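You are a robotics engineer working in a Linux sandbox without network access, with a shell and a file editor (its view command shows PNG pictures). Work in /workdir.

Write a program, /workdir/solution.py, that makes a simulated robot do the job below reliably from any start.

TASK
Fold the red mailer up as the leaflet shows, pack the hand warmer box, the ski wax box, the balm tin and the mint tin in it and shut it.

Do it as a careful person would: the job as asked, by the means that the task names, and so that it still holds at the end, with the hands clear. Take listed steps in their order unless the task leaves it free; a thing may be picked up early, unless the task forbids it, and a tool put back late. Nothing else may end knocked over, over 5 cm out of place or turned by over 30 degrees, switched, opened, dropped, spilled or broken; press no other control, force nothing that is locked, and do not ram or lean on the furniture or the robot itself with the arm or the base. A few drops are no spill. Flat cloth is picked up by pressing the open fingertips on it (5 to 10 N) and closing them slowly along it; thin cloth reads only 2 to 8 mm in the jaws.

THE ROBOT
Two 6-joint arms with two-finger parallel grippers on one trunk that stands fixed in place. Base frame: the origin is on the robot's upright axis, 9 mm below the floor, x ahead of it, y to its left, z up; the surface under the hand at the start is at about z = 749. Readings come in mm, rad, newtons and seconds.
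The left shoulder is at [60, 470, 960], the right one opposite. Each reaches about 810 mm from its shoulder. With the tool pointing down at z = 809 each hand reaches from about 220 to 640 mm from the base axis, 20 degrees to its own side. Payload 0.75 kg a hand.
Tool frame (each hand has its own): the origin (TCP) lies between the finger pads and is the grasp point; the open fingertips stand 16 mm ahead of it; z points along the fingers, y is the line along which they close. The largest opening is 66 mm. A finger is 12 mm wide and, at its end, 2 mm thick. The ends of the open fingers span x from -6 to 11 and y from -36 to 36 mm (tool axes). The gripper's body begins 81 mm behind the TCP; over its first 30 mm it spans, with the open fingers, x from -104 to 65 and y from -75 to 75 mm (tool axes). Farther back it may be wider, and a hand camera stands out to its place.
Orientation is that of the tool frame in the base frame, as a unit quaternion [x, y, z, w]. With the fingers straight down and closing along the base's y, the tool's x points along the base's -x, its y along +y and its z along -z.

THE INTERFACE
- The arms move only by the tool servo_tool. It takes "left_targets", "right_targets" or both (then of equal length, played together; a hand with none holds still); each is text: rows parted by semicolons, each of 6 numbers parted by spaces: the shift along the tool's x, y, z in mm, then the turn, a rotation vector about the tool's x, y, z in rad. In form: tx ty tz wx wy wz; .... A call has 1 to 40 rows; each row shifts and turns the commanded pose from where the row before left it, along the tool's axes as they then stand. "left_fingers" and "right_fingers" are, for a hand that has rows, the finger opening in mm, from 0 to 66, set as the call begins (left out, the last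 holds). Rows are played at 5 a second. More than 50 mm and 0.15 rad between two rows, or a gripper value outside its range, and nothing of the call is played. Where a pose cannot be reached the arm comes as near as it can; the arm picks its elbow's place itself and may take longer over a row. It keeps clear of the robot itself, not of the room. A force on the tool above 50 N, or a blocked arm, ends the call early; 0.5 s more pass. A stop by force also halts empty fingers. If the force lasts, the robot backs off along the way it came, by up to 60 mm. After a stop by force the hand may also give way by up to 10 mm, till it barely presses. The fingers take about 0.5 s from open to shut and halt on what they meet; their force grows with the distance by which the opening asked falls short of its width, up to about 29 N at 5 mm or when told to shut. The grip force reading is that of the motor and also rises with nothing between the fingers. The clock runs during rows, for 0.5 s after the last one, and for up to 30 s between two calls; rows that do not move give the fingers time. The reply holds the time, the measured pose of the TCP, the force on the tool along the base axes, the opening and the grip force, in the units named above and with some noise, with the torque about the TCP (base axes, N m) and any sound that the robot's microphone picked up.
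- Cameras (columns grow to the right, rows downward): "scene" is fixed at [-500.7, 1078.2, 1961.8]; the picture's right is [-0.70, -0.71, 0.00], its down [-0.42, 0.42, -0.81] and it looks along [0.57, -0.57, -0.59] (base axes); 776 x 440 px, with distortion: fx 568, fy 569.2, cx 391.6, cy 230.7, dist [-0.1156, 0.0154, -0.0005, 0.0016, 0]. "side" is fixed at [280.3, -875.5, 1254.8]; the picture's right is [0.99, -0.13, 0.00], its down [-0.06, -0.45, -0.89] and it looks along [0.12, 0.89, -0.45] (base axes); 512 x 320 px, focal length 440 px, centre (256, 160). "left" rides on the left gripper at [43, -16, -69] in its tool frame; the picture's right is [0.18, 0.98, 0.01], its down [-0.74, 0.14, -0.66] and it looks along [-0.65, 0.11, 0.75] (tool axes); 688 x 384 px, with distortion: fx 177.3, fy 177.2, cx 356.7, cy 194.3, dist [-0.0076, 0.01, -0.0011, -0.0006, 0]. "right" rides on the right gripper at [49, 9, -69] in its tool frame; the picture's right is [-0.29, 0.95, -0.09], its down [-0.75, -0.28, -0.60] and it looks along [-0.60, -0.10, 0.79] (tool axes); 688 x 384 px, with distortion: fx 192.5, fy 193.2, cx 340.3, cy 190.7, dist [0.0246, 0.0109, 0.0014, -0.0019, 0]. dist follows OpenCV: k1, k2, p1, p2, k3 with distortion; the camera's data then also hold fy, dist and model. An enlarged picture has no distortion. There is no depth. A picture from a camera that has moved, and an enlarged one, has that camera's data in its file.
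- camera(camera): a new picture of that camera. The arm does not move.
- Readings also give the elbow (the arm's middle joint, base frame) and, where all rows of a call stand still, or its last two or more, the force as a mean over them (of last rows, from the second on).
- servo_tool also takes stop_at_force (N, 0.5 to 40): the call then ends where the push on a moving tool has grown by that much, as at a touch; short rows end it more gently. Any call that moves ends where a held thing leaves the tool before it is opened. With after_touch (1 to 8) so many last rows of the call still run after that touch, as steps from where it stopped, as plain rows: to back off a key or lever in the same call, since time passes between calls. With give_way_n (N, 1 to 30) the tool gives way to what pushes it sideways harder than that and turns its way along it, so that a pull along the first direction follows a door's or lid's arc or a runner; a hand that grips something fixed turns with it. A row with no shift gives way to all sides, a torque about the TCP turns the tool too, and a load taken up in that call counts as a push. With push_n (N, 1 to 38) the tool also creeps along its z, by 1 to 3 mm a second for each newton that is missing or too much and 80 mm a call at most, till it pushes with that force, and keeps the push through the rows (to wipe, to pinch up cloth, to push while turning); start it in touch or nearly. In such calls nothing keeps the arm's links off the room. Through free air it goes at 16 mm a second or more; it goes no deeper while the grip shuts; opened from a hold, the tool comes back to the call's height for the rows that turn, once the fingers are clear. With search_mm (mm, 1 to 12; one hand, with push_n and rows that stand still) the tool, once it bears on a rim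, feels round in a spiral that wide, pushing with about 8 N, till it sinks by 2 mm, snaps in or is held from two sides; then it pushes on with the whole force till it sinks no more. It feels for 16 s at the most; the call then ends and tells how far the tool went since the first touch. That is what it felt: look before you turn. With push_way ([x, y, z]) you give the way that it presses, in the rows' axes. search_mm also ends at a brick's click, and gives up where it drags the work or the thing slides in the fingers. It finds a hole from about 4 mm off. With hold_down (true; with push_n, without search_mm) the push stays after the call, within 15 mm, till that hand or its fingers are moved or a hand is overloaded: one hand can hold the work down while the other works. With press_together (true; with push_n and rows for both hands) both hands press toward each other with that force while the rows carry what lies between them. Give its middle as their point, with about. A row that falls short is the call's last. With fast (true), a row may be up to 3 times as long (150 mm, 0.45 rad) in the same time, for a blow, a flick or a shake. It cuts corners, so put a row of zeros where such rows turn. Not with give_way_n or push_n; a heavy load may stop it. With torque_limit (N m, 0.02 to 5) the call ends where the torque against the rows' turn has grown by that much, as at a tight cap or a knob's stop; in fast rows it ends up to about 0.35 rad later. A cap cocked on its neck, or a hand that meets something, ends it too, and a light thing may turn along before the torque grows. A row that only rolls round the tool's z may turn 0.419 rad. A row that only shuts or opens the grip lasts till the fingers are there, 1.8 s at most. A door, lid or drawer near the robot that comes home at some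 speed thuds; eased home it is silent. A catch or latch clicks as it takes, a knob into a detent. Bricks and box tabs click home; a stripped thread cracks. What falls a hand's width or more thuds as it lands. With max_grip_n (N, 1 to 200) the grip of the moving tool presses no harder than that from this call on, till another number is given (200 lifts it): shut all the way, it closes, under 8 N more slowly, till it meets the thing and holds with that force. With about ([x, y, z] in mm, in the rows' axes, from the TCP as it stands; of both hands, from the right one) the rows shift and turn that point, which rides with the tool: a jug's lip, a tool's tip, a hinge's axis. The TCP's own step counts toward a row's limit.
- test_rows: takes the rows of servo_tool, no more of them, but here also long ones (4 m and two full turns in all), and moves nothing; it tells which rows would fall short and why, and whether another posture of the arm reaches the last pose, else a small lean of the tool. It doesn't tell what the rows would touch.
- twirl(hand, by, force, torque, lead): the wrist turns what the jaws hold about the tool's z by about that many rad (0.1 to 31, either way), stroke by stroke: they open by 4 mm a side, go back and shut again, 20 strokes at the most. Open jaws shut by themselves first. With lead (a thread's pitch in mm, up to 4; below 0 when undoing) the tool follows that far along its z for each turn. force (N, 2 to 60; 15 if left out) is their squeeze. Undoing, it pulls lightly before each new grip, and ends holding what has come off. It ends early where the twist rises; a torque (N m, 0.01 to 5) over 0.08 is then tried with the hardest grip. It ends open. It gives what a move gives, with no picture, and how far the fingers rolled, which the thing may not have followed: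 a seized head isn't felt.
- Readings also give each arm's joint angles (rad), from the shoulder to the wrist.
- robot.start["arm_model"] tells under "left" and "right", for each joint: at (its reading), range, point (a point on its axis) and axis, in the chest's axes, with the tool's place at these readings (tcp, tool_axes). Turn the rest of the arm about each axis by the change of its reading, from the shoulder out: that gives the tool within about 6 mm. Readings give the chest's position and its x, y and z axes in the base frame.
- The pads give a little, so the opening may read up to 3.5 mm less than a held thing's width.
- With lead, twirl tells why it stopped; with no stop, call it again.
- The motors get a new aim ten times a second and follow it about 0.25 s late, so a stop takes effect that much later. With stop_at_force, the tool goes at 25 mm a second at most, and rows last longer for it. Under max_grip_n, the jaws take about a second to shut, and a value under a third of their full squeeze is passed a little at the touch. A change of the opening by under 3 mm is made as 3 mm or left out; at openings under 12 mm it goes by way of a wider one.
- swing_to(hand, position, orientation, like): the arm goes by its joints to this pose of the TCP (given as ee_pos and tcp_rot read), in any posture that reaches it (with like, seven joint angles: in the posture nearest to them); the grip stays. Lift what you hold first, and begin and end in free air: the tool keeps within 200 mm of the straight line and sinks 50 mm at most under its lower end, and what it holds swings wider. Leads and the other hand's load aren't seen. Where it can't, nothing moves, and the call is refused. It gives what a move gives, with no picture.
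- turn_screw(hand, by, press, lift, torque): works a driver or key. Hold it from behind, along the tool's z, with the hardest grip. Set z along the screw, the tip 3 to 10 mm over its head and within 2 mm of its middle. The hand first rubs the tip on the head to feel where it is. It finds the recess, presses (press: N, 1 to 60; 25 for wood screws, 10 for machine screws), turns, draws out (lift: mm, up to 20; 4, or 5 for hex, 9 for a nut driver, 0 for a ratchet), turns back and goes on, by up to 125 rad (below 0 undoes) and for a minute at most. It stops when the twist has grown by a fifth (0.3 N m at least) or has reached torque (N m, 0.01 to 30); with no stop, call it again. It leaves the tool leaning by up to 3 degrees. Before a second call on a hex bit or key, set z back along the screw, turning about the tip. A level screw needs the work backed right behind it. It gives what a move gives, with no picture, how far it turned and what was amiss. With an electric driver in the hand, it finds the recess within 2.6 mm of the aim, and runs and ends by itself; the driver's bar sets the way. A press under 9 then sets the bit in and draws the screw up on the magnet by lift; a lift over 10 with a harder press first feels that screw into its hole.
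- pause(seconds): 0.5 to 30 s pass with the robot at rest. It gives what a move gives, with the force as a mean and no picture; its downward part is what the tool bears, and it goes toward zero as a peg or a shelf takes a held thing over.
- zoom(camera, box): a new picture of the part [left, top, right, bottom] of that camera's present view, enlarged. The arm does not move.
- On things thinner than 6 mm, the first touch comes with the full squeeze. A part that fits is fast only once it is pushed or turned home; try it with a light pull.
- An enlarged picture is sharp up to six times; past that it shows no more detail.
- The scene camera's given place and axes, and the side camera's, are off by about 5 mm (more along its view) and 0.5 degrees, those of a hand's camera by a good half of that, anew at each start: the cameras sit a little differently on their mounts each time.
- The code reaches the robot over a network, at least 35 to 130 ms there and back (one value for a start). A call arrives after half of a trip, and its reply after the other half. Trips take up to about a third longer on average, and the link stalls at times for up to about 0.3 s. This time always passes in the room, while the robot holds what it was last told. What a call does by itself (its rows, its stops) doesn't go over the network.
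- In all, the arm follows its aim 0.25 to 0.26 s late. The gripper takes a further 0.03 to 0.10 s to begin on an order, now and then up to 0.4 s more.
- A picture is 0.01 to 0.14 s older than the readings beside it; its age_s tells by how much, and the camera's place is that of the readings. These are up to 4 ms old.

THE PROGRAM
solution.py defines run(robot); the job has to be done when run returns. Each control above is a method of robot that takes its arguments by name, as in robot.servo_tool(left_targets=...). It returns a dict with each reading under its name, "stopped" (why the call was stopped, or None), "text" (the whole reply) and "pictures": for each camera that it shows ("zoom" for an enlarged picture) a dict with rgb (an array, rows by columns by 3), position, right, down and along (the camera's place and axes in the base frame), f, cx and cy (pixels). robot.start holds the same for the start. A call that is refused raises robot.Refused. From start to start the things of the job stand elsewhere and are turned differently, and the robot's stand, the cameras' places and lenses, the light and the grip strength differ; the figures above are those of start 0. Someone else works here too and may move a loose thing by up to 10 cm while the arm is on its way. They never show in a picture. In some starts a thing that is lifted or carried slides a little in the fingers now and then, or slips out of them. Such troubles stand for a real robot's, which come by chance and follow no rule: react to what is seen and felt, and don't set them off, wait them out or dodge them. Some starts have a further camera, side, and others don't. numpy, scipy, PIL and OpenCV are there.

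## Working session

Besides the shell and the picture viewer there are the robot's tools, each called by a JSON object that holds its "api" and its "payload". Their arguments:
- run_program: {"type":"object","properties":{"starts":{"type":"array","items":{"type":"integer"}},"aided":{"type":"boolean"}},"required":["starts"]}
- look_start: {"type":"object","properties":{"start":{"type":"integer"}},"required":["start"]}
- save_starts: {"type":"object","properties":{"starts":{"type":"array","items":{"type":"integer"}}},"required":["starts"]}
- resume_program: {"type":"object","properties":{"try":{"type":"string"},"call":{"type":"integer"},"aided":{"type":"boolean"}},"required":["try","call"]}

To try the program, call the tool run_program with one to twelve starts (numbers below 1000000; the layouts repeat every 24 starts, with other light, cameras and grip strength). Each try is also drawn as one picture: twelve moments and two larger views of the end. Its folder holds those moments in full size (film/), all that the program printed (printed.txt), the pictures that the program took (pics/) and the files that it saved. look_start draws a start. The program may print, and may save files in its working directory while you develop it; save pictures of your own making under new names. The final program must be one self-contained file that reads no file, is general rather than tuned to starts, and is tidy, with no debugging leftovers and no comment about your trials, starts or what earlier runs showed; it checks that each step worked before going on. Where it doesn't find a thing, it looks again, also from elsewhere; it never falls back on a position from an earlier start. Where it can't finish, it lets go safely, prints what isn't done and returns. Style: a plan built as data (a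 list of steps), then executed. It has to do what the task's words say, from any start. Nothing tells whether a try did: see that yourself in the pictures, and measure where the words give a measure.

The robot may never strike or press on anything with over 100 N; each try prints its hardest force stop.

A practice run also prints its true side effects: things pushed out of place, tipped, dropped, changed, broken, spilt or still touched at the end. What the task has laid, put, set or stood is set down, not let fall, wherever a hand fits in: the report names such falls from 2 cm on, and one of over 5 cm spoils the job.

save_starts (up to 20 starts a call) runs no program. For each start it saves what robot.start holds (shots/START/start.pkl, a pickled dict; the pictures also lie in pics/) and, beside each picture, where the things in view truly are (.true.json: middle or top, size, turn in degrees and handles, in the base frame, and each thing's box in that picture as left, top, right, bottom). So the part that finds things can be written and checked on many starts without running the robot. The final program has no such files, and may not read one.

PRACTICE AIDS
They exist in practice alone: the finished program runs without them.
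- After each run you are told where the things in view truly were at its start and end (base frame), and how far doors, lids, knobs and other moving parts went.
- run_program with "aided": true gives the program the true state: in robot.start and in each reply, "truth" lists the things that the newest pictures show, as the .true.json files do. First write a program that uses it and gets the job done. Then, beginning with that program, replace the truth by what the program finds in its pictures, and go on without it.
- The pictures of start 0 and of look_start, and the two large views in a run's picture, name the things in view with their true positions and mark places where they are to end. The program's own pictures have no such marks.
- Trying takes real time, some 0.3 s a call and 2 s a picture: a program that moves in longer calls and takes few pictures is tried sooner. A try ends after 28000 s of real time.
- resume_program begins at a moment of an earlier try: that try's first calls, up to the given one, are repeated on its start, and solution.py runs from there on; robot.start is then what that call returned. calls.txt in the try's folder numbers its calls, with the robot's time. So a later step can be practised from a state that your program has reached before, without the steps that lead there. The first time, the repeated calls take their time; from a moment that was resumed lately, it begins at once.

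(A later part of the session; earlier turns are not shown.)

```bash
cd /workdir && cat src/40_views.py src/45_sight.py
```

```text
# ---------------------------------------------------------------- pictures

def tone(value):
    """Pixel values on a scale on which light and shade leave the differences between the channels alone."""
    return np.log((value + 15) / (330 - value))


def panel_rims(step=4.0):
    """Points along the rims of all panels: the number of the panel, the point and the way along the rim."""
    rims = [(k, (*(a + (b - a) * (i + 0.5) / n), CARD / 2), (*unit(b - a), 0))
            for k, (_, _, _, outline) in enumerate(PANELS.values()) for a, b in zip(outline, np.roll(outline, -1, 0))
            for n in [round(np.linalg.norm(b - a) / step)] for i in range(n)]
    return [np.array(column) for column in zip(*rims)]


RIM_PANEL, RIM_POINT, RIM_WAY = panel_rims()
CORNER_PANEL = np.concatenate([[k] * len(panel[3]) for k, panel in enumerate(PANELS.values())])
CORNER_POINT = np.array([(x, y, CARD / 2) for panel in PANELS.values() for x, y in panel[3]])
CORNER_RANGE = [np.flatnonzero(CORNER_PANEL == k) for k in range(len(PANELS))]


def carried(poses, points):
    """Each point moved by a pose of its own."""
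    return np.einsum("nij,nj->ni", poses[:, :3, :3], points) + poses[:, :3, 3]


class View:
    """A picture without its distortion. Points given to it are in the frame of its camera."""

    def __init__(self, picture, arm=None):
        self.focal = vec(picture["f"], picture.get("fy", picture["f"]))
        self.centre = vec(picture["cx"], picture["cy"]) - 0.5
        lens = np.array([(self.focal[0], 0, self.centre[0]), (0, self.focal[1], self.centre[1]), (0, 0, 1)])
        bend = np.array(picture.get("dist", np.zeros(5)), float)
        rgb = np.ascontiguousarray(picture["rgb"], np.float32)
        self.rgb = cv2.GaussianBlur(cv2.undistort(rgb, lens, bend), (0, 0), 0.6)
        self.clear = (cv2.undistort(np.ones(rgb.shape[:2], np.float32), lens, bend) > 0.99).astype(np.uint8)
        self.redness = tone(self.rgb[..., 0]) - tone(self.rgb[..., 1])
        self.plain = None            # the tones of the bare table
        u, _, v = np.linalg.svd(np.array([picture["right"], picture["down"], picture["along"]], float).T)
        self.given = pose(u @ v, picture["position"])
        if arm:
            self.hand, self.q = arm.hand, arm.q
            self.mount = inv(forward(arm.hand, arm.q)) @ self.given

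    def judge(self, table, card):
        """From the redness of the table and of the card: how much each pixel speaks for card (1) or against (-1)."""
        red, green = self.rgb[..., 0], self.rgb[..., 1]
        evidence = np.clip((self.redness - 0.55 * table - 0.45 * card) / (0.2 * (card - table)), -1, 1)
        lit = np.where(evidence > 0, red - 15, green - 8) / 20
        self.evidence = (evidence * np.clip(lit, 0, 1) * self.clear).astype(np.float32)
        self.coarse = cv2.resize(self.evidence, None, fx=0.5, fy=0.5, interpolation=cv2.INTER_AREA)
        self.excess = np.maximum(red + 15 - 345 / (1 + np.exp(-tone(green) - table)), 0).astype(np.float32)

    def pixels(self, points):
        return points[..., :2] / np.maximum(points[..., 2:], 1) * self.focal + self.centre

    def sample(self, image, pixels):
        shape = pixels.shape[:-1]
        pixels = np.clip(pixels, -9, 9999).astype(np.float32).reshape(len(pixels), -1, 2)
        return cv2.remap(image, pixels, None, cv2.INTER_LINEAR).reshape(shape + image.shape[2:])

    def hide(self, corners, margin=4):
        """Mark what a convex body covers."""
        front, rear = corners[corners[:, 2] > 4], corners[corners[:, 2] <= 4]
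        if len(front):
            a, b = front[:, None], rear[None]
            cuts = (a + (b - a) * (a[..., 2:] - 4) / (a[..., 2:] - b[..., 2:])).reshape(-1, 3)
            hull = cv2.convexHull(np.clip(self.pixels(np.vstack([front, cuts])), -2e4, 2e4).astype(np.int32))
            cv2.fillPoly(self.clear, [hull], 0)
            cv2.polylines(self.clear, [hull], True, 0, 2 * margin)

    def silhouette(self, poses, scale=1.0):
        """Where the panels at these poses fill the picture."""
        mask = np.zeros([round(n * scale) for n in self.clear.shape], np.uint8)
        pixels = (self.pixels(carried(poses[CORNER_PANEL], CORNER_POINT)) + 0.5) * scale - 0.5
        pixels = np.clip(pixels * 16, -1e5, 1e5).astype(np.int32)
        for corners in CORNER_RANGE:
            cv2.fillConvexPoly(mask, pixels[corners], 1, shift=4)
        return mask

    def contour(self, poses):
        """The rim points that stand out against the background: panel, point, pixel and outward way in the picture."""
        facing = -np.sign(np.einsum("ni,ni->n", poses[:, :3, 2], poses[:, :3, 3]))
        points, poses_of = RIM_POINT + np.outer(facing[RIM_PANEL], EZ * CARD / 2), poses[RIM_PANEL]
        local = carried(poses_of, points)
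        pixels = self.pixels(local)
        way = self.pixels(carried(poses_of, points + RIM_WAY)) - pixels
        outward = way[:, ::-1] * (-1, 1) * (facing[RIM_PANEL] / (np.linalg.norm(way, axis=1) + 1e-9))[:, None]
        beyond = 2 + 3 * self.focal[0] / np.maximum(local[:, 2:], 1)
        probes = pixels[:, None] + outward[:, None] * (beyond * (0, 0, 1) + (-2.5, 2.5, 0))[..., None]
        keep = ((self.sample(self.silhouette(poses), probes) == (1, 0, 0)).all(1)
                & self.sample(self.clear, probes).all(1) & (local[:, 2] > 30))
        return RIM_PANEL[keep], points[keep], pixels[keep], outward[keep]

    def edges(self, pixels, outward, reach):
        """How far outward of each pixel the red ends, within reach; nan where it does not."""
        steps = np.arange(-reach - 2, reach + 2.1, 0.5)
        lines = pixels[:, None] + outward[:, None] * steps[:, None]
        excess, evidence = self.sample(self.excess, lines), self.sample(self.evidence, lines)
        fall = excess[:, 2:-4] - excess[:, 4:-2]
        before, fall, after = fall[:, :-2], fall[:, 1:-1], fall[:, 2:]
        is_edge = (evidence[:, :-8] > 0.3) & (evidence[:, 8:] < -0.3) & (fall >= before) & (fall > after)
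        merit = is_edge * fall / (1 + (steps[4:-4] / reach) ** 2)
        best = np.arange(len(pixels)), merit.argmax(1)
        peak = (after - before)[best] / (4 * (2 * fall - before - after)[best] + 1e-9)
        return np.where(merit[best] > 1.5, steps[4:-4][best[1]] + peak, np.nan)
# ---------------------------------------------------------------- finding the mailer and the arms' errors
# All unknowns stand in one vector (mm and degrees): the mailer's x, y and turn, the table's height, the creases,
# and for each arm its joints' zeros, its shoulder's place and its camera's seat.

PLACE, TABLE, FOLDS = slice(0, 3), 3, slice(4, 20)
ERRORS = {"left": slice(20, 35), "right": slice(35, 50)}
ERROR_SPREAD = vec(2, 0.6, 0.6, 3, 3, 3, 2, 2.5, 2, 3.5, 3.5, 4.5, 0.3, 0.3, 0.3)
WOBBLE = vec(0.35, 0.35, 0.35, 0.001, 0.001, 0.001)       # of a hand's camera from picture to picture, mm and rad
PLATFORM = block((-200, 170), (-650, 650), (770, 835))
LABEL = block((-60, 60), (125, 195), (0,))


@functools.lru_cache(maxsize=64)
def stacked_panel_poses(angles):
    return np.array(list(panel_poses(dict(zip(CREASES, angles))).values()))


def blank_cover(points, margin=2):
    """Which 2-D points of the mailer frame the flat blank covers."""
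    return np.max([inside_by(panel[3], points) for panel in PANELS.values()], 0) > -margin


class Sight(Rig):
    """Looks at the mailer with the hands' cameras and fits its outline."""

    def __init__(self, robot):
        super().__init__(robot)
        self.errors = np.zeros(30)
        self.redness = {}            # for each hand's camera: of the table and of the card
        self.latest = {hand: View(robot.start["pictures"][hand], self.arms[hand]) for hand in HANDS}
        self.screens = []            # corners of things that may hide the mailer

    def placed(self, x, y, yaw):
        return pose(turn(EZ, yaw), (x, y, self.table))

    def unknowns(self):
        return np.r_[self.box[:2, 3], heading(self.box), self.table, [self.folds[c] for c in CREASES], self.errors]

    def adopt(self, x):
        self.table, self.errors = x[TABLE], x[20:].copy()
        self.box, self.folds = self.placed(*x[PLACE]), dict(zip(CREASES, x[FOLDS]))
        for hand, arm in self.arms.items():
            arm.zero, arm.shift = np.radians(x[ERRORS[hand]][:6]), x[ERRORS[hand]][6:9]

    def camera(self, view, x=None):
        e = (self.unknowns() if x is None else x)[ERRORS[view.hand]]
        return (pose(p=e[6:9]) @ forward(view.hand, view.q + np.radians(e[:6])) @ view.mount
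                @ pose(rot(np.radians(e[12:])), e[9:12]))

    def seen_poses(self, view, x, camera=None):
        """The panels' poses in the frame of the camera."""
        camera = self.camera(view, x) if camera is None else camera
        return inv(camera) @ pose(turn(EZ, x[2]), x[[0, 1, TABLE]]) @ stacked_panel_poses(tuple(x[FOLDS]))

    def find_blank(self, pictures):
        """The rough place of the flat blank: where its shape best matches the red in all pictures, seen from above."""
        cell = 8.0
        ground = np.dstack(np.mgrid[-150:1050:cell, -750:750:cell])
        patch = np.dstack(np.mgrid[-320:321:cell, -320:321:cell])
        maps = []
        for name, picture in pictures.items():
            view = View(picture)
            pixels = view.pixels(apply(inv(view.given), np.dstack([ground, ground[..., 0] * 0 + self.table])))
            redness, lit = view.sample(view.redness, pixels), view.sample(view.rgb, pixels)[..., 0] > 70
            if lit.sum() > 200:
                level = (np.percentile(redness[lit], 40) + max(1.1, np.percentile(redness[lit], 98))) / 2
                maps.append((np.clip((redness - level) * 5, -1, 1) * lit, 9 if name in HANDS else 3))
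        best = (0, None)
        for yaw in range(-180, 180, 4):
            shape = blank_cover(patch @ turn(EZ, yaw)[:2, :2]).astype(np.float32)
            score = sum(cv2.GaussianBlur(cv2.dilate(cv2.filter2D(m.astype(np.float32), -1, shape),
                                                    np.ones((slack, slack))), (0, 0), 1) for m, slack in maps)
            at = np.unravel_index(np.argmax(score), ground.shape[:2])
            best = max(best, (np.max(score) / shape.sum(), (*ground[at], yaw)), key=lambda found: found[0])
        if best[0] < 0.3:
            raise Trouble("the flat mailer is not in sight")
        self.box = self.placed(*best[1])

    def screen(self, view, margin=4):
        """Mark in a view what the robot and other things cover."""
        inward, other = inv(self.camera(view)), self.arms[OTHER[view.hand]]
        arm = self.arms[view.hand]
        for corners in hand_hulls(arm.width)[:3]:
            view.hide(apply(inward @ arm.true_pose(view.q), corners), margin)
        joints = [T[:3, 3] for T in links(other.hand, other.q + other.zero)]
        cube = block(*[(-38, 38)] * 3)
        bodies = [apply(other.true_pose(), corners) for corners in hand_hulls(other.width)] + self.screens + [PLATFORM]
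        bodies += [np.vstack([cube + joints[a], cube + joints[b]]) for a, b in ((1, 2), (2, 4))]
        lid = self.box @ panel_poses(self.folds)["lid"]
        if inv(inward @ lid)[2, 3] < 0:
            bodies.append(apply(lid, LABEL))
        for corners in bodies:
            view.hide(apply(inward, corners))

    def photograph(self, hand, margin=4):
        view = self.latest[hand] = View(self.robot.camera(camera=hand)["pictures"][hand], self.arms[hand])
        self.screen(view, margin)
        if hand in self.redness:
            view.judge(*self.redness[hand])
        return view

    def outlooks(self, hand, target, count, gap, distances=(220, 430), slant=62):
        """Views toward a point that this hand can reach, as yet without a picture."""
        arm, points, found = self.arms[hand], np.vstack([self.card_points()[::3], self.things]), []
        for _ in range(100 * count):
            tilt, around, roll, up = self.random.uniform((0, 0, 0, 8), (slant, 360, 360, 34))
            R = turn(EZ, around) @ turn(EY, 180 - tilt) @ turn(EZ, roll)
            T = pose(R, target - R[:, 2] * self.random.uniform(*distances)) @ pose(turn(EY, up))
            room, q = arm.postures([T @ pose(p=-self.latest[hand].mount[:3, 3])])[self.random.integers(2)]
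            if room > 8 and self.clearance(hand, q, 66, points) > gap:
                view = copy.copy(self.latest[hand])
                view.q, view.clear = q, np.ones_like(view.clear)
                self.screen(view)
                found.append(view)
                if len(found) == count:
                    break
        return found

    def visit(self, hand, outlooks, worth, margin=4):
        """Take a picture from the outlook that is worth the most."""
        arm = self.arms[hand]
        for view in sorted(outlooks, key=lambda view: 0.12 * np.abs(view.q - arm.q).sum() - worth(view))[:4]:
            try:
                self.travel(hand, view.q)
            except NoWay:
                continue
            self.take(self.robot.pause(seconds=0.5))
            return self.photograph(hand, margin)
        raise NoWay("the %s hand finds no place to look from" % hand)

    def equations(self, view, x, free, reach=None):
        """Normal equations for the free unknowns from the edges in one view (with no reach: those to be expected),
        and how many edge points agree with x and how many were looked for."""
        camera = self.camera(view, x)
        poses = self.seen_poses(view, x, camera)
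        panel, points, pixels, outward = view.contour(poses)
        if len(pixels) < 5:
            return np.zeros((len(free), len(free))), np.zeros(len(free)), 0, 0
        local = carried(poses[panel], points)
        moved = [carried(self.seen_poses(view, x + 0.01 * (np.arange(len(x)) == k), camera if k < 20 else None)[panel],
                         points) for k in free]
        moved += [apply(pose(rot(e[3:]), e[:3]), local) for e in np.diag(WOBBLE * 0.01)]
        slopes = ((view.pixels(np.array(moved)) - pixels) * outward).sum(-1).T * 100
        slopes = np.c_[slopes, np.full(len(slopes), 0.3)]
        offset = view.edges(pixels, outward, reach) if reach else np.zeros(len(pixels))
        grain = 0.6 + 0.6 * view.focal[0] / local[:, 2]
        weight = np.nan_to_num(1 / (1 + (offset / (0.3 * (reach or 1))) ** 2)) / (grain + 0.1 * (reach or 2)) ** 2
        H, b = (slopes.T * weight) @ slopes, (slopes.T * weight) @ np.nan_to_num(offset)
        n = len(free)
        share = H[:n, n:] @ np.linalg.inv(H[n:, n:] + np.eye(7))
        sides = view.sample(view.evidence, pixels[:, None] + outward[:, None] * [[-2], [2]]) if reach else 0
        wrong = (sides * vec(-1, 1) > 0.5).any(-1)
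        return H[:n, :n] - share @ H[n:, :n], b[:n] - share @ b[n:], (np.abs(offset) < 1.5 * grain).sum(), wrong.sum()

    def fit(self, views, x, expected, spread, reaches=(6, 4, 3, 2, 2)):
        """Fit the unknowns to the edges: the unknowns, how well the free ones are known, and the share of the
        outline that agrees."""
        free, x = np.flatnonzero(spread), x.copy()
        for reach in reaches:
            H, b, right, wrong = map(sum, zip(*(self.equations(view, x, free, reach) for view in views)))
            trust = 1 / (spread[free] ** 2 + 0.3 * (x - expected)[free] ** 2)
            H = H + np.diag(trust)
            x[free] += np.linalg.solve(H, b - trust * (x - expected)[free])
        return x, H, right / (right + wrong + 5)

    def search(self, views, x, expected, spread, rounds):
        """A random search for the unknowns that make the silhouettes cover the most red: their score and they."""
        free = np.flatnonzero(spread)
        odds = np.sqrt(spread[free]) / np.sqrt(spread[free]).sum()
        cameras = [self.camera(view, x) for view in views]
        areas = [(2 * np.linalg.norm(C[:3, 3] - self.box[:3, 3]) / v.focal[0]) ** 2 for v, C in zip(views, cameras)]

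        def score(y):
            covered = sum(area * np.vdot(view.coarse, view.silhouette(
                self.seen_poses(view, y, camera if free[-1] < 20 else None), 0.5).astype(np.float32))
                for view, camera, area in zip(views, cameras, areas))
            return covered - 120 * np.log1p(((y - expected)[free] / spread[free]) ** 2).sum()

        best = score(x)
        for _ in range(rounds):
            y, picks = x.copy(), self.random.choice(free, self.random.integers(1, 4), p=odds)
            y[picks] += self.random.normal(size=len(picks)) * spread[picks] * 10 ** self.random.uniform(-1.2, 0.5)
            if picks[0] in CHILD and self.random.uniform() < 0.4:
                y[CHILD[picks[0]]] -= (y - x)[picks[0]] * self.random.uniform(0.5, 2)
            y[FOLDS] = np.clip(y[FOLDS], -25, 155)
            merit = score(y)
            if merit > best:
                best, x = merit, y
        return best, x

    def gain(self, view, x, free, known):
        return np.linalg.slogdet(known + self.equations(view, x, free)[0])[1]

    def learn_colours(self, views, x, slack):
        """Measure the redness of the table and of the card, slack pixels to either side of the expected outline."""
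        table, card = [], []
        for view in views:
            mask = view.silhouette(self.seen_poses(view, x))
            depth = cv2.distanceTransform(mask, cv2.DIST_L2, 3) - cv2.distanceTransform(1 - mask, cv2.DIST_L2, 3)
            usable = (view.clear > 0) & (view.rgb[..., 0] > 55)
            card += list(view.redness[usable & (depth > slack / 2)])
            table += list(view.redness[usable & (depth < -slack) & (depth > -slack - 25)])
        if min(len(card), len(table)) < 100 or np.percentile(card, 60) < np.median(table) + 0.25:
            raise Trouble("the mailer is not where it was first seen")
        self.redness[views[0].hand] = np.median(table), np.percentile(card, 60)
        for view in views:
            view.judge(*self.redness[view.hand])

    def calibrate(self, count=11):
        """Find the arms' errors, the table's height and the blank's place from pictures of the blank from all round."""
        expected, views, hands = self.unknowns(), [], sorted(HANDS, key=lambda hand: -SIDE[hand] * self.box[1, 3])
        x, spread = expected.copy(), np.r_[20, 20, 3, 8, np.zeros(46)]
        for hand in hands:
            self.withdraw(OTHER[hand])
            spread[ERRORS[hand]] = ERROR_SPREAD
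            free, own = np.flatnonzero(spread), []
            known = np.diag(spread[free] ** -2.0) + sum(self.equations(view, x, free)[0] for view in views)
            rough = np.r_[spread[:3] * (not views), np.zeros(47)]
            rough[ERRORS[hand]][[0, 3, 4, 5]] = 3
            for k in range(count):
                outlooks = self.outlooks(hand, apply(self.box, (0, 60, 0)), 25, 90 if k < 2 else 40)
                own.append(self.visit(hand, outlooks, lambda view: self.gain(view, x, free, known), 12))
                self.learn_colours(own, x, 5 if k else 25)
                if k < 3:
                    x = self.search(own, x, expected, rough, 700)[1]
                x, known, agreed = self.fit(views[::3] + own, x, expected, spread, (12, 8, 5, 3, 2)[3 * (k > 4):])
                self.adopt(x)
            views += own
        x, known, agreed = self.fit(views, x, expected, spread, (4, 2, 2))
        if agreed < 0.8:
            raise Trouble("the pictures of the flat mailer do not agree")
        self.adopt(x)
        return views

    def look(self, first, *changed):
        """Find where the mailer lies and how it is folded now. first: the hand that looks first; changed:
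        the creases that were worked on."""
        expected = self.unknowns()
        spread = np.r_[12, 12, 6, 0, [15 if c in changed else 4 if abs(self.folds[c]) > 4 else 1 for c in CREASES],
                       np.zeros(30)]
        free, x, views = np.flatnonzero(spread), expected, []
        known = np.diag(spread[free] ** -2.0)
        for k in range(7):
            hand = (first, OTHER[first])[k // 2 % 2]
            self.withdraw(OTHER[hand])
            self.grip(hand, 66)
            outlooks = self.outlooks(hand, self.card_points().mean(0), 20, 45 + 10 * k, (240 + 20 * k, 430))
            views.append(self.visit(hand, outlooks, lambda view: self.gain(view, x, free, known)))
            starts = [x] + [expected + self.random.normal(size=50) * spread * 3 for _ in range(4 * (k > 1))]
            x = max((self.search(views, start, expected, spread, 800) for start in starts), key=lambda a: a[0])[1]
            x, known, agreed = self.fit(views, x, expected, spread)
            doubt = np.sqrt(np.diag(np.linalg.inv(known)))[:3]
            if agreed > 0.8:
                self.adopt(x)
                if k > 0 and doubt.max() < 0.5 + 0.1 * k and agreed > 0.95 - 0.025 * k:
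                    return
        raise Trouble("the mailer's shape cannot be made out")


CHILD = {4 + CREASES.index(PANELS[name][0]): 4 + k for k, name in reversed(list(enumerate(CREASES)))
         if PANELS[name][0] != "floor"}
```

```bash
cd /workdir && cat src/50_survey.py src/55_mover.py
```

```text
# ---------------------------------------------------------------- the table, the leaflet's stand and the things to pack

class Good:
    """A thing to pack. Its frame lies under its middle, x across it and y along it."""
    height = 17.5

    def __init__(self, name, colour, width, length):
        self.name, self.colour, self.usual = name, colour, vec(width, length)
        self.size, self.round = self.usual, width == length
        self.pose = None             # on the table
        self.seat = None             # in the mailer's frame, once it is packed

    def points(self):
        outline = vec((-1, -1), (1, -1), (1, 1), (-1, 1)) * self.size / 2
        points = spread(outline, 8.0) * (1, 1, 0)
        if self.round:
            points /= np.maximum(1, np.linalg.norm(points, axis=1, keepdims=True) / (self.size[0] / 2))
        return points + EZ * self.height


def best_run(values):
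    """The run of neighbours with the greatest sum in any row: that sum, the row, and where the run begins and ends."""
    total = np.pad(np.cumsum(np.atleast_2d(values), 1), ((0, 0), (1, 0)))
    gain = total - np.minimum.accumulate(total, 1)
    row, end = np.unravel_index(gain.argmax(), gain.shape)
    return gain[row, end], row, total[row, :end + 1].argmin(), end


def grid(frame, us, vs):
    return apply(frame, block(us, vs, (0,))).reshape(len(us), len(vs), 3)


def likeness(tones, colour):
    """How much each pixel speaks for a colour (1) or against it (-1), from its tones less those of the table."""
    red, green, blue = np.moveaxis(tones, -1, 0)
    margins = {"green": (green - red - 0.5, green - blue + 0.2, green + 0.5),
               "blue": (green - red - 0.35, blue - green - 0.35, blue - 0.3),
               "yellow": (green - blue - 0.25, red - green + 0.55, green - 0.4),
               "white": (blue - 0.9, green - 0.8, red - 0.5),
               "table": (0.3 - abs(green - red), 0.3 - abs(blue - green), 0.8 - abs(green + 0.15))}[colour]
    return np.clip(np.min(margins, 0) * 5, -1, 1)


def consensus(maps):
    return np.nansum(maps, 0) / (np.isfinite(maps).sum(0) + 0.5)


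class Surveyor(Sight):
    """Maps where the table is free and finds the things to pack."""

    def __init__(self, robot):
        super().__init__(robot)
        self.goods = [Good("hand warmer box", "green", 50, 85), Good("ski wax box", "blue", 42, 80),
                      Good("balm tin", "yellow", 50, 50), Good("mint tin", "white", 41, 61)]
        self.stand = NOTHING         # points on the leaflet's stand
        self.unsure = None           # points at the table's height that did not look like table

    def mind_things(self, but=None):
        """From now on keep clear of the stand and of the goods on the table."""
        self.things = np.vstack([self.stand] + [apply(good.pose, good.points()) for good in self.goods
                                                if good is not but and good.pose is not None])

    def from_above(self, view, points):
        """The tones in a view at these points less those of the table; nan where the view does not show them."""
        def tones(at):
            local = apply(inv(camera), at)
            pixels = view.pixels(local)
            shown = (view.sample(view.clear, pixels) > 0) & (local[..., 2] > 20)
            shown &= camera[2, 3] - at[..., 2] > 0.4 * np.linalg.norm(local, axis=-1)
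            return np.where(shown[..., None], tone(view.sample(view.rgb, pixels)), np.nan)

        camera = self.camera(view)
        if view.plain is None:
            around = tones(grid(self.placed(0, 0, 0), range(330, 650, 8), range(-450, 450, 8))).reshape(-1, 3)
            view.plain = self.table_tones(view, around)
        return tones(points) - view.plain

    def table_tones(self, view, tones):
        tones = tones[abs(tones[..., 0] - tones[..., 1] - self.redness[view.hand][0]) < 0.3]
        return np.percentile(tones, 45, axis=0) if len(tones) > 40 else np.nan

    def find_line(self, views, angles, us, measure):
        """The straight edge on the table that measures the most: a frame at its right end, with x across it."""
        best, vs = (4.0, None), np.arange(-600, 800, 12)
        for angle in angles:
            frame = self.placed(0, 0, angle)
            points = grid(frame, us, vs)
            tones = np.array([self.from_above(view, points) for view in views])
            tones[:, blank_cover(apply(inv(self.box), points)[..., :2], 8)] = np.nan
            steps = (tones[:, 3:] + tones[:, 2:-1] - tones[:, 1:-2] - tones[:, :-3]) / 2
            score, row, begin, _ = best_run(consensus(measure(*np.moveaxis(steps, -1, 0))))
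            if score > best[0]:
                best = (score, frame @ pose(p=(np.mean(us[row + 1:row + 3]), vs[begin], 0)))
        return best[1]

    def look_round(self):
        """Pictures of the whole table within reach."""
        views = []
        for hand in HANDS:
            self.withdraw(OTHER[hand])
            self.grip(hand, 66)
            for x, y in ((280, 120), (320, 420), (520, 420), (580, 150)):
                target = vec(x, SIDE[hand] * y, self.table)
                views.append(self.look_down(hand, target, 160, self.outlooks(hand, target, 40, 50, (280, 430))))
        return views

    def look_down(self, hand, target, radius, outlooks):
        """Take the picture that shows the most of the table round a point, and the most nearly from above."""
        ground = target + block(*[np.linspace(-radius, radius, 9)] * 2, (0,))

        def worth(view):
            camera = self.camera(view)
            shown = view.sample(view.clear, view.pixels(apply(inv(camera), ground))).mean()
            return 10 * shown - 5 * math.acos(unit(camera[:3, 3] - target)[2])

        return self.visit(hand, outlooks, worth)

    def map_table(self, views):
        """Find the table's near edge, the foot of the leaflet's stand, and where the table is bare."""
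        edge = self.find_line(views, range(-20, 21, 2), np.arange(140, 400, 6), lambda red, green, blue: np.minimum(
            abs(red + green + blue) / 3 + 2 * abs(red - green), 0.5) - 0.12)
        self.edge = self.placed(170, 0, 0) if edge is None else edge
        self.edge = self.edge @ pose(p=EX * min(0, self.on_table(self.box[:3, 3]) - 50))
        foot = self.find_line(views, range(-40, 41, 2), np.arange(380, 900, 6),
                              lambda red, green, blue: np.clip(blue, -0.2, 0.7) - 0.3)
        if foot is not None:
            board = block((0,), range(-10, 471, 16), range(0, 300, 18))
            self.stand = apply(foot, np.vstack([board + 0.5 * board[:, 2:] * EX, block(range(0, 220, 10), (-10,), (3,))]))
        ground = grid(self.placed(0, 0, 0), range(150, 750, 8), range(-600, 600, 8))
        bare = consensus([likeness(self.from_above(view, ground), "table") for view in views])
        bare[blank_cover(apply(inv(self.box), ground)[..., :2], 8)] = 1
        for good in self.goods:
            bare[np.linalg.norm(ground - good.pose[:3, 3], axis=-1) < 65] = 1
        self.unsure = cKDTree(np.vstack([ground[cv2.blur(bare, (5, 5)) < 0.1], ground[0]]))

    def find_goods(self, views):
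        """Find roughly where the things that are still to be packed lie."""
        ground = grid(self.placed(0, 0, 0), range(150, 780, 4), range(-680, 680, 4))
        tones = np.array([self.from_above(view, ground + EZ * Good.height) for view in views])
        setting = 0.6 * cv2.blur(consensus(likeness(tones, "table")), (37, 37))
        for good in self.goods:
            if good.seat is None:
                alike = consensus(likeness(tones, good.colour))
                score = cv2.GaussianBlur(alike, (0, 0), 3) - cv2.blur(np.maximum(alike + 0.6, 0), (45, 45)) + setting
                if score.max() < -0.3:
                    raise Trouble("the %s is not in sight" % good.name)
                good.pose = pose(p=ground[np.unravel_index(score.argmax(), score.shape)])
                setting[np.linalg.norm(ground - good.pose[:3, 3], axis=-1) < 40] = -9

    def outline(self, view, good):
        """Find a thing near its last place in a view from above and fit its outline; tell whether it was found."""
        wide, near = np.arange(-150, 151, 2.0), np.arange(-64, 64.1, 0.5)
        ground = grid(raised(good.pose, good.height), wide, wide)
        view.plain = 0
        view.plain = self.table_tones(view, self.from_above(view, ground)[apply(inv(self.edge), ground)[..., 0] > 10])
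        tones = self.from_above(view, ground)
        alike = np.nan_to_num(likeness(tones, good.colour), nan=-0.7)
        score = cv2.GaussianBlur(alike, (0, 0), 7) - cv2.blur(alike, (81, 81))
        for colour in {"green", "blue", "yellow"} - {good.colour}:
            score -= 4 * cv2.blur((likeness(tones, colour) > 0.7) * 1.0, (23, 23))
        score -= np.linalg.norm(ground - good.pose[:3, 3], axis=-1) / 500
        score[apply(inv(self.edge), ground)[..., 0] < 0] = -9
        middle = ground[np.unravel_index(score.argmax(), score.shape)]

        def rectangle(angle):
            frame = pose(turn(EZ, angle), middle)
            patch = self.from_above(view, grid(frame, near, near))
            own = np.nan_to_num(np.maximum(likeness(patch, good.colour), likeness(patch, "white")), nan=-0.3)
            for colour in {"green", "blue", "yellow"} - {good.colour}:
                own[likeness(patch, colour) > 0.7] = -1
            along = slice(88, 168)
            for _ in range(3):
                across = slice(*best_run(own[:, along].sum(1))[2:])
                total, _, *ends = best_run(own[across].sum(0))
                along = slice(*ends)
            ends = near[0] - 0.25 + 0.5 * vec((across.start, along.start), (across.stop, along.stop))
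            size = (ends[1] - ends[0]) / (0.894 if good.round else 1)
            return total - 5 * (size[0] > size[1]) * total, angle, frame @ pose(p=(*ends.mean(0), -good.height)), size

        best = max(map(rectangle, range(0, 180, 10)), key=lambda fit: fit[0])
        _, _, place, size = max(map(rectangle, range(best[1] - 6, best[1] + 7)), key=lambda fit: fit[0])
        if score.max() > 0.15:
            good.pose = place
        if score.max() < 0.15 or np.abs(size / good.usual - 1).max() > 0.17:
            return False
        good.size = size
        return True

    def spot(self, good):
        """Find just how a thing lies; where it is not, look from higher up, and then all round."""
        for k, height in enumerate((200, 330, 200, 200, 330, 200, 240)):
            if k == 3:
                self.find_goods(self.look_round())
            hand, target = HANDS[int(good.pose[1, 3] < 0)], apply(good.pose, EZ * good.height)
            self.withdraw(OTHER[hand])
            self.grip(hand, 66)
            outlooks = (self.outlooks(hand, target, 40, 30, (height - 20, height + 30), 14)
                        or self.outlooks(hand, target, 40, 30, (height - 40, height + 80), 40))
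            view = self.look_down(hand, target, 50 if height < 300 else 140, outlooks)
            if self.outline(view, good) and height < 300 and np.linalg.norm(good.pose[:2, 3] - target[:2]) < 35:
                self.mind_things()
                return
        raise Trouble("the %s cannot be made out" % good.name)

    def survey(self):
        """Learn the arms' errors and where everything is."""
        self.find_blank(self.robot.start["pictures"])
        views = self.calibrate()[::2] + self.look_round()
        self.find_goods(views)
        self.map_table(views)
        self.mind_things()
        for good in sorted(self.goods, key=lambda good: good.pose[1, 3]):
            self.spot(good)
# ---------------------------------------------------------------- moving the goods and the mailer about

WORK_WIDTH = 330                     # the table is kept bare this far to either side of the robot's middle
WORK_PLACE, LEEWAY = vec(395, -25, -95), vec(25, 40, 12)      # x, y and turn of the mailer that suit both arms
MIDDLE = vec(0, 60, 0)               # of the flat blank
BASE = np.eye(4)


def grasp(place, lean):
    """Fingers on both long sides of a thing that lies at this pose, the wrist leaning toward its near end."""
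    return place @ tool_at((0, 0, 7), turn(EX, lean) @ EZ, EX)


class Mover(Surveyor):
    """Carries the goods, and shifts the mailer to where the arms have room for the next fold."""

    def carrying_ways(self, good, route, leans, rolls=ROLLS):
        """Ways to pick a thing up and to take it through the poses of a route."""
        around, ways = self.card_points(), []
        lift = route[0][2, 3] - good.pose[2, 3]
        for angle, lean in itertools.product(range(0, 360, 30 if good.round else 180), leans):
            start = grasp(good.pose @ pose(turn(EZ, angle)), lean)
            poses = [raised(start, 45), start, raised(start, lift)] + [grasp(T, lean) for T in route]
            ways += [Way(hand, poses, min(66, good.size[0] + 16), [around] * (len(poses) - 1) + [NOTHING], rolls=rolls)
                     for hand in HANDS if SIDE[hand] * good.pose[1, 3] > -150]
        return ways

    def carry(self, good, ways):
        """Pick a thing up and set it down by the best of these ways."""
        self.mind_things(but=good)
        way = self.begin(ways, frame=BASE)
        hand, arm = way.hand, self.arms[way.hand]
        above, start, *route, end = way.poses @ self.rolls[hand]
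        self.move({hand: [start]}, step=8)
        self.grip(hand, 0, 9)
        if abs(arm.width - good.size[0] + 1) > 6:
            raise Trouble("the fingers missed the " + good.name)
        self.move({hand: route + [raised(end, 10)]}, step=14)
        if arm.width < good.size[0] - 8:
            raise Trouble("the %s slipped out" % good.name)
        self.move({hand: [end]}, step=3)
        self.grip(hand, min(66, arm.width + 7))
        self.move({hand: [route[-1]]})

    def park(self, good):
        """Set a thing down out of the way, on its own side of the table."""
        self.mind_things(but=good)
        taken = cKDTree(np.vstack([self.things, self.card_points()]) * (1, 1, 0))
        spots = block(range(240, 621, 20), np.sign(good.pose[1, 3]) * np.arange(WORK_WIDTH + 40, 500, 20), (0,))
        for x, y, _ in sorted(spots, key=lambda at: abs(abs(at[1]) - 410) + 0.3 * abs(at[0] - 400)):
            place = self.placed(x, y, -90)
            points = apply(place, good.points())
            if min(self.on_table(points), self.unsure.query(points)[0].min(), taken.query(points * (1, 1, 0))[0].min()) > 28:
                ways = self.carrying_ways(good, [raised(place, 40), place], (0, 21, 35, 45))
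                if self.rate(ways, BASE, 0.1)[1]:
                    self.carry(good, ways)
                    good.pose = place
                    self.mind_things()
                    return
        raise NoWay("there is no way to set the %s aside" % good.name)

    def standing(self, box, shape, things):
        """How well the mailer lies at this pose: clear of other things, and with its floor on the table."""
        gap = things.query(apply(box, shape), distance_upper_bound=30)[0].min()
        return min(1, (gap - 8) / 18, (self.on_table(apply(box, CARD_POINTS["floor"])) + 25) / 30)

    def shifting_ways(self, goal):
        """Ways to slide the mailer to a pose without brushing anything."""
        shape, things = card(self.folds)[::2], cKDTree(self.things)
        ends = [np.r_[apply(T, MIDDLE)[:2], heading(T)] for T in (self.box, goal)]
        need = min(0.3, self.standing(self.box, shape, things) - 0.25)
        if any(good.seat is not None for good in self.goods):
            grips = [(wall_grip(side), 30, NOTHING) for side in (1, -1)]
        else:
            grips = [(tool_at((0, 5, CARD + 5.6 * abs(lean)), (0, -lean, 1), EX), 64, card(self.folds, "floor"))
                     for lean in (0, 0.4, -0.3)]
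        for k in range(80):
            turning = (ends[1][2] - ends[0][2] + 180) % 360 - 180
            ends[1][2] = ends[0][2] + turning - 360 * np.sign(turning) * (k % 2) * (abs(turning) > 100)
            via = (ends[0] + ends[1]) / 2 + self.random.normal(size=3) * (2 * k, 2 * k, k)
            route = [self.placed(*at) @ pose(p=-MIDDLE) for a, b in ((ends[0], via), (via, ends[1]))
                     for at in np.linspace(a, b, 2 + int(np.linalg.norm((a - b) * (1, 1, 3)) / 25))[1:]]
            if all(self.standing(T, shape, things) > need for T in route):
                boxes = [self.box] * 2 + route
                ways = [Way(hand, [self.box @ backed(T, 70)] + [box @ T for box in boxes[1:]] + [goal @ backed(T, 70)],
                            opening, [apply(box, scene) for box in boxes + [goal]])
                        for T, opening, scene in grips for hand in HANDS]
                way = self.rate(ways, BASE, 0.25)[1]
                if way:
                    return [way]
        raise NoWay("there is no way to shift the mailer")

    def shift(self, goal):
        """Slide the mailer to a pose: with two fingertips on its floor or, once that is covered, by a side wall."""
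        ways = self.shifting_ways(goal)
        hand = ways[0].hand
        self.withdraw(OTHER[hand])
        _, start, *route, away = self.begin(ways, frame=BASE).poses @ self.rolls[hand]
        self.move({hand: [backed(start, 8)]})
        self.move({hand: [start]}, step=3)
        if ways[0].opening < 50:
            self.grip(hand, 0, 20)
            self.move({hand: route}, step=8)
            self.grip(hand, ways[0].opening)
        else:
            self.move({hand: [start] * 3 + route}, step=8, swivel=0.07, push=(0, 0, -6))
        self.box = goal
        self.move({hand: [away]}, step=12)
        self.look(hand)

    def arrange(self, *parts, after=None):
        """See that the mailer lies where the arms have room for one way of each part. after: its folds by then."""
        shape, things = np.vstack([card(self.folds), card({**self.folds, **(after or {})})])[::3], cKDTree(self.things)

        def merit(at, least):
            box = self.placed(*at)
            worst = min(0.8, self.standing(box, shape, things))
            for ways in parts:
                if worst > least:
                    worst = min(worst, self.rate(ways, box, least)[0])
            return worst

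        for enough in (0.45, 0.25, 0.1, 0):
            place = self.unknowns()[PLACE]
            now = merit(place, -2)
            best = now - 0.2
            for k in range(400 * (now < enough)):
                at = (self.random.normal(WORK_PLACE, LEEWAY * (0.3 + k / 80)) if k < 240 and k % 4 < 3
                      else self.random.normal(place, LEEWAY / 3))
                detour = 0.04 * np.linalg.norm((at - WORK_PLACE) / LEEWAY)
                found = merit(at, best + detour) - detour
                if found > best + 1e-6:
                    best, place = found, at
            if now > 0 and best < now + 0.05:
                return
            if merit(place, 0) <= 0:
                break
            self.shift(self.placed(*place))
        raise NoWay("the mailer has no place where the arms have room")
```

```bash
cd /workdir && cat src/60_folds.py
```

```text
# ---------------------------------------------------------------- folding the walls

class Folder(Mover):
    """The moves that make a tray of the blank. The mailer is so light that it always has to be held."""

    def __init__(self, robot):
        super().__init__(robot)
        self.latched = set()         # the sides whose tab has clicked home

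    def pinching(self, hand, panel, at, toward, *keys, rolls=ROLLS):
        """A way to take a panel by its faces, with the hand set as for the first key, and to lead it through the rest."""
        folds = stages({**self.folds, **keys[0]}, *keys[1:])
        poses = [pinch_pose(f, panel, at, toward) for f in folds]
        first = pose(p=tip_of(pinch_pose(self.folds, panel, at, toward)) - tip_of(poses[0])) @ poses[0]
        return Way(hand, [backed(first, 40), first, *poses, backed(poses[-1], 40)], 6,
                   [card(f, panel) for f in [self.folds] * 2 + folds + folds[-1:]], rolls=rolls,
                   note={crease: folds[-1][crease] for key in keys for crease in key})

    def pinch(self, ways, opening=26):
        """Take hold by the best of these ways of pinching."""
        way = self.begin(ways, opening)
        self.work({way.hand: way.poses[1:2]}, step=8)
        self.work({way.hand: [way.poses[2]] * 3}, opening=0, max_grip_n=200)
        if not 0.8 < self.arms[way.hand].width < 4.5:
            raise Trouble("the fingers missed the card")
        return way

    def lead_on(self, way):
        self.folds.update(way.note)
        self.work({way.hand: way.poses[2:-1]})

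    def let_go(self, hand, opening=26, by=40):
        arm = self.arms[hand]
        self.grip(hand, opening)
        self.move({hand: [backed(arm.true_pose(arm.aim), by)]}, step=12)

    def fold(self, ways):
        way = self.pinch(ways)
        self.lead_on(way)
        self.let_go(way.hand)
        return way

    def pressing(self, side, x):
        """A way to hold the blank down by two fingertips on a side strip."""
        T = tool_at((side * x, 0, CARD + 2), (side * 0.4, 0, 1), EY)
        return Way(WORKER[side], [backed(T, 40), T], 50, [card(self.folds, *strip(side))] * 2, bears=(side * x, -25, 0))

    def press(self, way):
        self.begin([way])
        self.work({way.hand: [backed(way.poses[1], 8)]})
        self.work({way.hand: way.poses[1:]}, step=3)
        self.work({way.hand: way.poses[1:]}, push=(0, 0, -8))

    def clamping(self, side):
        """A way to hold the mailer by a finished side wall."""
        return Way(WORKER[side], [backed(wall_grip(side), 40), wall_grip(side)], 30)

    def clamp(self, way):
        self.begin([way])
        self.work({way.hand: way.poses[1:]}, step=8)
        self.grip(way.hand, 0, 20)
        if not 5 < self.arms[way.hand].width < 13:
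            raise Trouble("the fingers missed the side wall")
        self.work({way.hand: way.poses[1:]}, push=(0, 0, -3))

    def alone(self, ways, after=None):
        """Make room for a move of one hand; gives the way that is best then."""
        self.arrange(ways, after=after)
        way = self.rate(ways, self.box, -0.2)[1]
        self.withdraw(OTHER[way.hand])
        return [way]

    def crank(self, flap, places, length, top=50):
        """Lift a flat flap off the table: one fingertip pins the card at the crease, the other draws the edge up."""
        opening, push = min(66, length + 10), (0, 0, -12)
        around = card(self.folds, *[c for c, T in panel_poses(self.folds).items() if T[2, 2] > 0.98], flap)
        way = self.begin(self.alone([
            Way(hand, [crank_pose(flap, at, angle, opening, height) for angle, height in ((-2.2, 25), (-2.2, 0), (top, 0))],
                opening, [around] * 3, bears=(*at, 0), note=at) for at in places for hand in HANDS]))
        hand, (above, down, _) = way.hand, way.poses
        self.work({hand: [raised(down, 8)]})
        self.work({hand: [down]}, step=3)
        self.work({hand: [down]}, push=push)
        self.work({hand: [down] * 3}, push=push, opening=0, max_grip_n=9)
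        width = self.arms[hand].width
        if abs(width - length - 2) > 8:
            raise Trouble("the fingertip missed the edge of the " + flap)
        self.folds[flap] = sprung(top)
        self.work({hand: [crank_pose(flap, way.note, angle, width) for angle in np.linspace(5, top, 8)]}, push=push)
        self.work({hand: [crank_pose(flap, way.note, top, width)] * 3}, opening=66)
        self.work({hand: [crank_pose(flap, way.note, top, width, 10), crank_pose(flap, way.note, 20, width, 45)]})
        self.look(hand, flap)

    def flatten_front(self):
        """Press the front wall down over the floor, so that it springs back no farther than upright."""
        def behind(angle, up=46):
            lean = np.interp(angle, (40, 100), (50, 15))
            at = outside_point({"front": angle}, "front", (0, -51.5 - up), 5.6 * abs(math.sin(math.radians(angle + lean))))
            return tool_at(at, turn(EX, lean) @ EZ, EX)

        now = self.folds["front"]
        poses = [behind(angle, np.interp(angle, (now, 105), (54, 46))) for angle in np.linspace(now, 135, 8)]
        poses = [pose(p=(0, -30, 0)) @ poses[0]] + poses
        push, hold = Way("right", poses, 40, rolls=ROLLS[:1]), self.pressing(-1, 180)
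        self.arrange([push], [hold])
        self.withdraw("right")
        self.press(hold)
        self.begin([push])
        self.work({"right": poses[1:]}, step=8)
        self.folds["front"] = sprung(146)
        for force in (0, 10, 20):
            self.work({"right": [behind(145 + force * 0.6)]}, step=3, push=(0, 0, -force))
        self.work({"right": [behind(angle) for angle in range(140, 89, -10)] + [pose(p=(0, -35, 20)) @ behind(90)]}, step=8)
        self.let_go("left", 50)
        self.look("right", "front", "front ear+", "front ear-")

    def raise_front(self):
        if self.folds["front"] < 12:
            self.crank("front", [(45, -51.5), (-45, -51.5)], 57.2)
        elif self.folds["front"] < 55:
            keys = {"front": max(50, self.folds["front"])}, {"front": 132}, {"front": 82}
            ways = [self.pinching(hand, "front", (-45 * SIDE[hand], -91), -90, *keys) for hand in HANDS]
            self.look(self.fold(self.alone(ways)).hand, "front")
        else:
            self.flatten_front()

    def lift_strip(self, side, top=46):
        self.crank("inner" + TAG[side], [(side * 158.1, 25), (side * 158.1, -25)], 55.1, top)

    def raise_back(self):
        """The back wall has no free edge, so it is led up by an ear."""
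        ear, back = "back ear+", self.folds["back"]
        if back < 25 and self.folds[ear] < 13:
            return self.crank(ear, [(90, 73)], 46.5)
        if back < 25:
            keys = {ear: 60}, {ear: 30, "back": 40}, {ear: 0, "back": 95}, {ear: 10, "back": 60}
        else:
            keys = {ear: 10, "back": max(58, back)}, {ear: 0, "back": 80}, {"back": 140}, {"back": 78}
        ways = [self.pinching("right", ear, (118, 87), 45, *keys)]
        self.look(self.fold(self.alone(ways)).hand, "back", ear)

    def fold_ears(self, side):
        """Sweep both ears of a side far in with the shut fingertips, while the other hand holds a wall."""
        def sweep(wall, y):
            def at(angle, out):
                return outside_point({wall: walls[wall], ear: angle}, ear, (side * (90 + out), y), 2)

            ear = wall + " ear" + TAG[side]
            first = min(self.folds[ear], 20)
            tips = [at(first - 22, 70), at(first - 35, 40)] + [at(angle, 35) for angle in np.linspace(first, 150, 11)]
            return [tool_at(p, (side, 0, 1), EY) for p in tips + [at(110, 35), at(80, 38), (side * 155, 0, 30)]]

        hand = WORKER[side]
        if self.latched:
            walls, hold = self.folds, self.clamping(-side)
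        else:
            walls = {"front": 88, "back": self.folds["back"]}
            hold = self.pinching(OTHER[hand], "front", (-side * 45, -85), -90 - side * 20, {}, {"front": 88})
        way = Way(hand, sweep("back", 71.5) + sweep("front", -71.5), 0)
        self.arrange([way], [hold])
        self.withdraw(hand)
        if self.latched:
            self.clamp(hold)
        else:
            self.lead_on(self.pinch([hold]))
        self.begin([way])
        self.folds.update(dict.fromkeys(ears(side), sprung(140)))
        self.work({hand: way.poses[1:]}, step=10)
        self.let_go(hold.hand)
        self.look(hand, *ears(side), "back")

    def crease_strip(self, side):
        """Slide the fingers along a side strip to its top crease, and fold both that and the strip's foot."""
        def at_top(outer, slope, out=57.0):
            x, _, z = turn(-EY, outer) @ EX * out + (93.3, 0, 1.4)
            return scoop_pose(side, x, z, slope)

        hand = WORKER[side]
        scoop = [scoop_pose(side, x, z, 45) for x, z in ((230, 34), (224, 13), (198, 13), (175, 40))] + [at_top(35, 45)]
        bend = [at_top(50, 52), at_top(68, 68), at_top(85, 85), at_top(70, 92, 58), at_top(50, 100, 59),
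                at_top(30, 108, 60), at_top(10, 112, 60), at_top(30, 105, 60), at_top(45, 98, 60)]
        way = Way(hand, scoop + bend + [backed(bend[-1], 75)], 4)
        way.scenes = [card(self.folds, *strip(side))] * len(way.poses)
        hold = self.clamping(-side) if self.latched else self.pressing(-side, 130)
        self.arrange([way], [hold])
        self.withdraw(hand)
        (self.clamp if self.latched else self.press)(hold)
        self.begin([way], 22)
        self.work({hand: scoop[1:]}, step=8)
        self.grip(hand, 0)
        if not 0.8 < self.arms[hand].width < 4.5:
            raise Trouble("the fingers missed the side strip")
        self.folds.update(zip(strip(side), (34, 49, 12)))
        self.work({hand: bend})
        self.let_go(hand, 24, 75)
        self.let_go(hold.hand, hold.opening)
        self.look(hand, *strip(side))

    def roll_strip(self, side):
        """Raise a side strip and roll it in over the ears till its tab clicks home. The ears are low enough only
        while the front and back walls stand upright, so the other hand holds up the back wall."""
        hand, (outer, top, inner) = WORKER[side], (self.folds[c] for c in strip(side))
        rise = [straddle(side, *angles) for angles in np.linspace((min(outer, 70) - 12, top, inner), (82, top + 12, inner), 6)]
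        roll = [straddle(side, 88, max(top, 75), inner + 3)] + [straddle(side, 90, 90, angle)
                                                              for angle in np.linspace(inner + 6, 79, 6)]
        way = Way(hand, [backed(rise[0][0], 15)] + [T for T, _ in rise + roll] + [wall_grip(side, 17, lean=-10)], 30)
        way.scenes = [card({**self.folds, "back": 90}, *strip(side), *ears(side), "floor")] * len(way.poses)
        if self.latched:
            hold = self.clamping(-side)
        else:
            ear = "back ear" + TAG[-side]
            hold = self.pinching(OTHER[hand], ear, (-side * 117, 87), 90 + side * 34, {}, {ear: 80, "back": 72},
                                 {"back": 90})
        self.arrange([way], [hold])
        self.withdraw(hand)
        if self.latched:
            self.clamp(hold)
        else:
            self.work({hold.hand: self.pinch([hold]).poses[2:-3]})
        self.begin([way], rise[-1][1])
        self.work({hand: [T for T, _ in rise]}, step=10, loose=True)
        if not self.latched:
            self.work({hold.hand: hold.poses[-3:-1]})
        self.heard = ""
        for T, opening in roll:
            self.work({hand: [T]}, opening=opening, step=8, loose=True, max_grip_n=15)
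        self.seat_tab(side)
        self.let_go(hold.hand, 28)
        self.look(hand, *strip(side), *ears(-side), "front", "back")

    def seat_tab(self, side):
        """Squeeze a rolled wall at its foot, rock it and press it down, till its tab is heard to click."""
        def work(T, **options):
            self.work({WORKER[side]: [T] * 3}, step=3, loose=True, **options)

        for lean in (-8, -12, -15):
            work(wall_grip(side, 28, 26), opening=26)
            work(wall_grip(side, 17, 28))
            work(wall_grip(side, 17, 14), opening=0, max_grip_n=20)
            if "click" not in self.heard:
                work(wall_grip(side, 17, lean=lean))
            work(wall_grip(side, 15), push=(0, 0, -22))
            work(wall_grip(side, 16))
            if "click" in self.heard:
                self.latched.add(side)
                self.folds.update(dict.fromkeys([*strip(side), *ears(side), "front", "back"], 90))
                break
        else:
            self.folds.update(zip(strip(side), (50, 50, 60)))
        work(wall_grip(side, 17), opening=26)
        self.work({WORKER[side]: [backed(wall_grip(side, 17), 75)]}, loose=True)

    def roll_side(self, side):
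        outer, top, inner = strip(side)
        if self.folds[outer] < 15 and min(self.folds[ear] for ear in ears(side)) < 55:
            self.fold_ears(side)
        elif self.folds[outer] + self.folds[top] + self.folds[inner] < 7:
            self.lift_strip(side, 30)
        elif self.folds[top] + self.folds[inner] < 42:
            self.crease_strip(side)
        else:
            self.roll_strip(side)


def strip(side):
    return [name + TAG[side] for name in ("outer", "top", "inner")]


def ears(side):
    return [name + TAG[side] for name in ("front ear", "back ear")]
```

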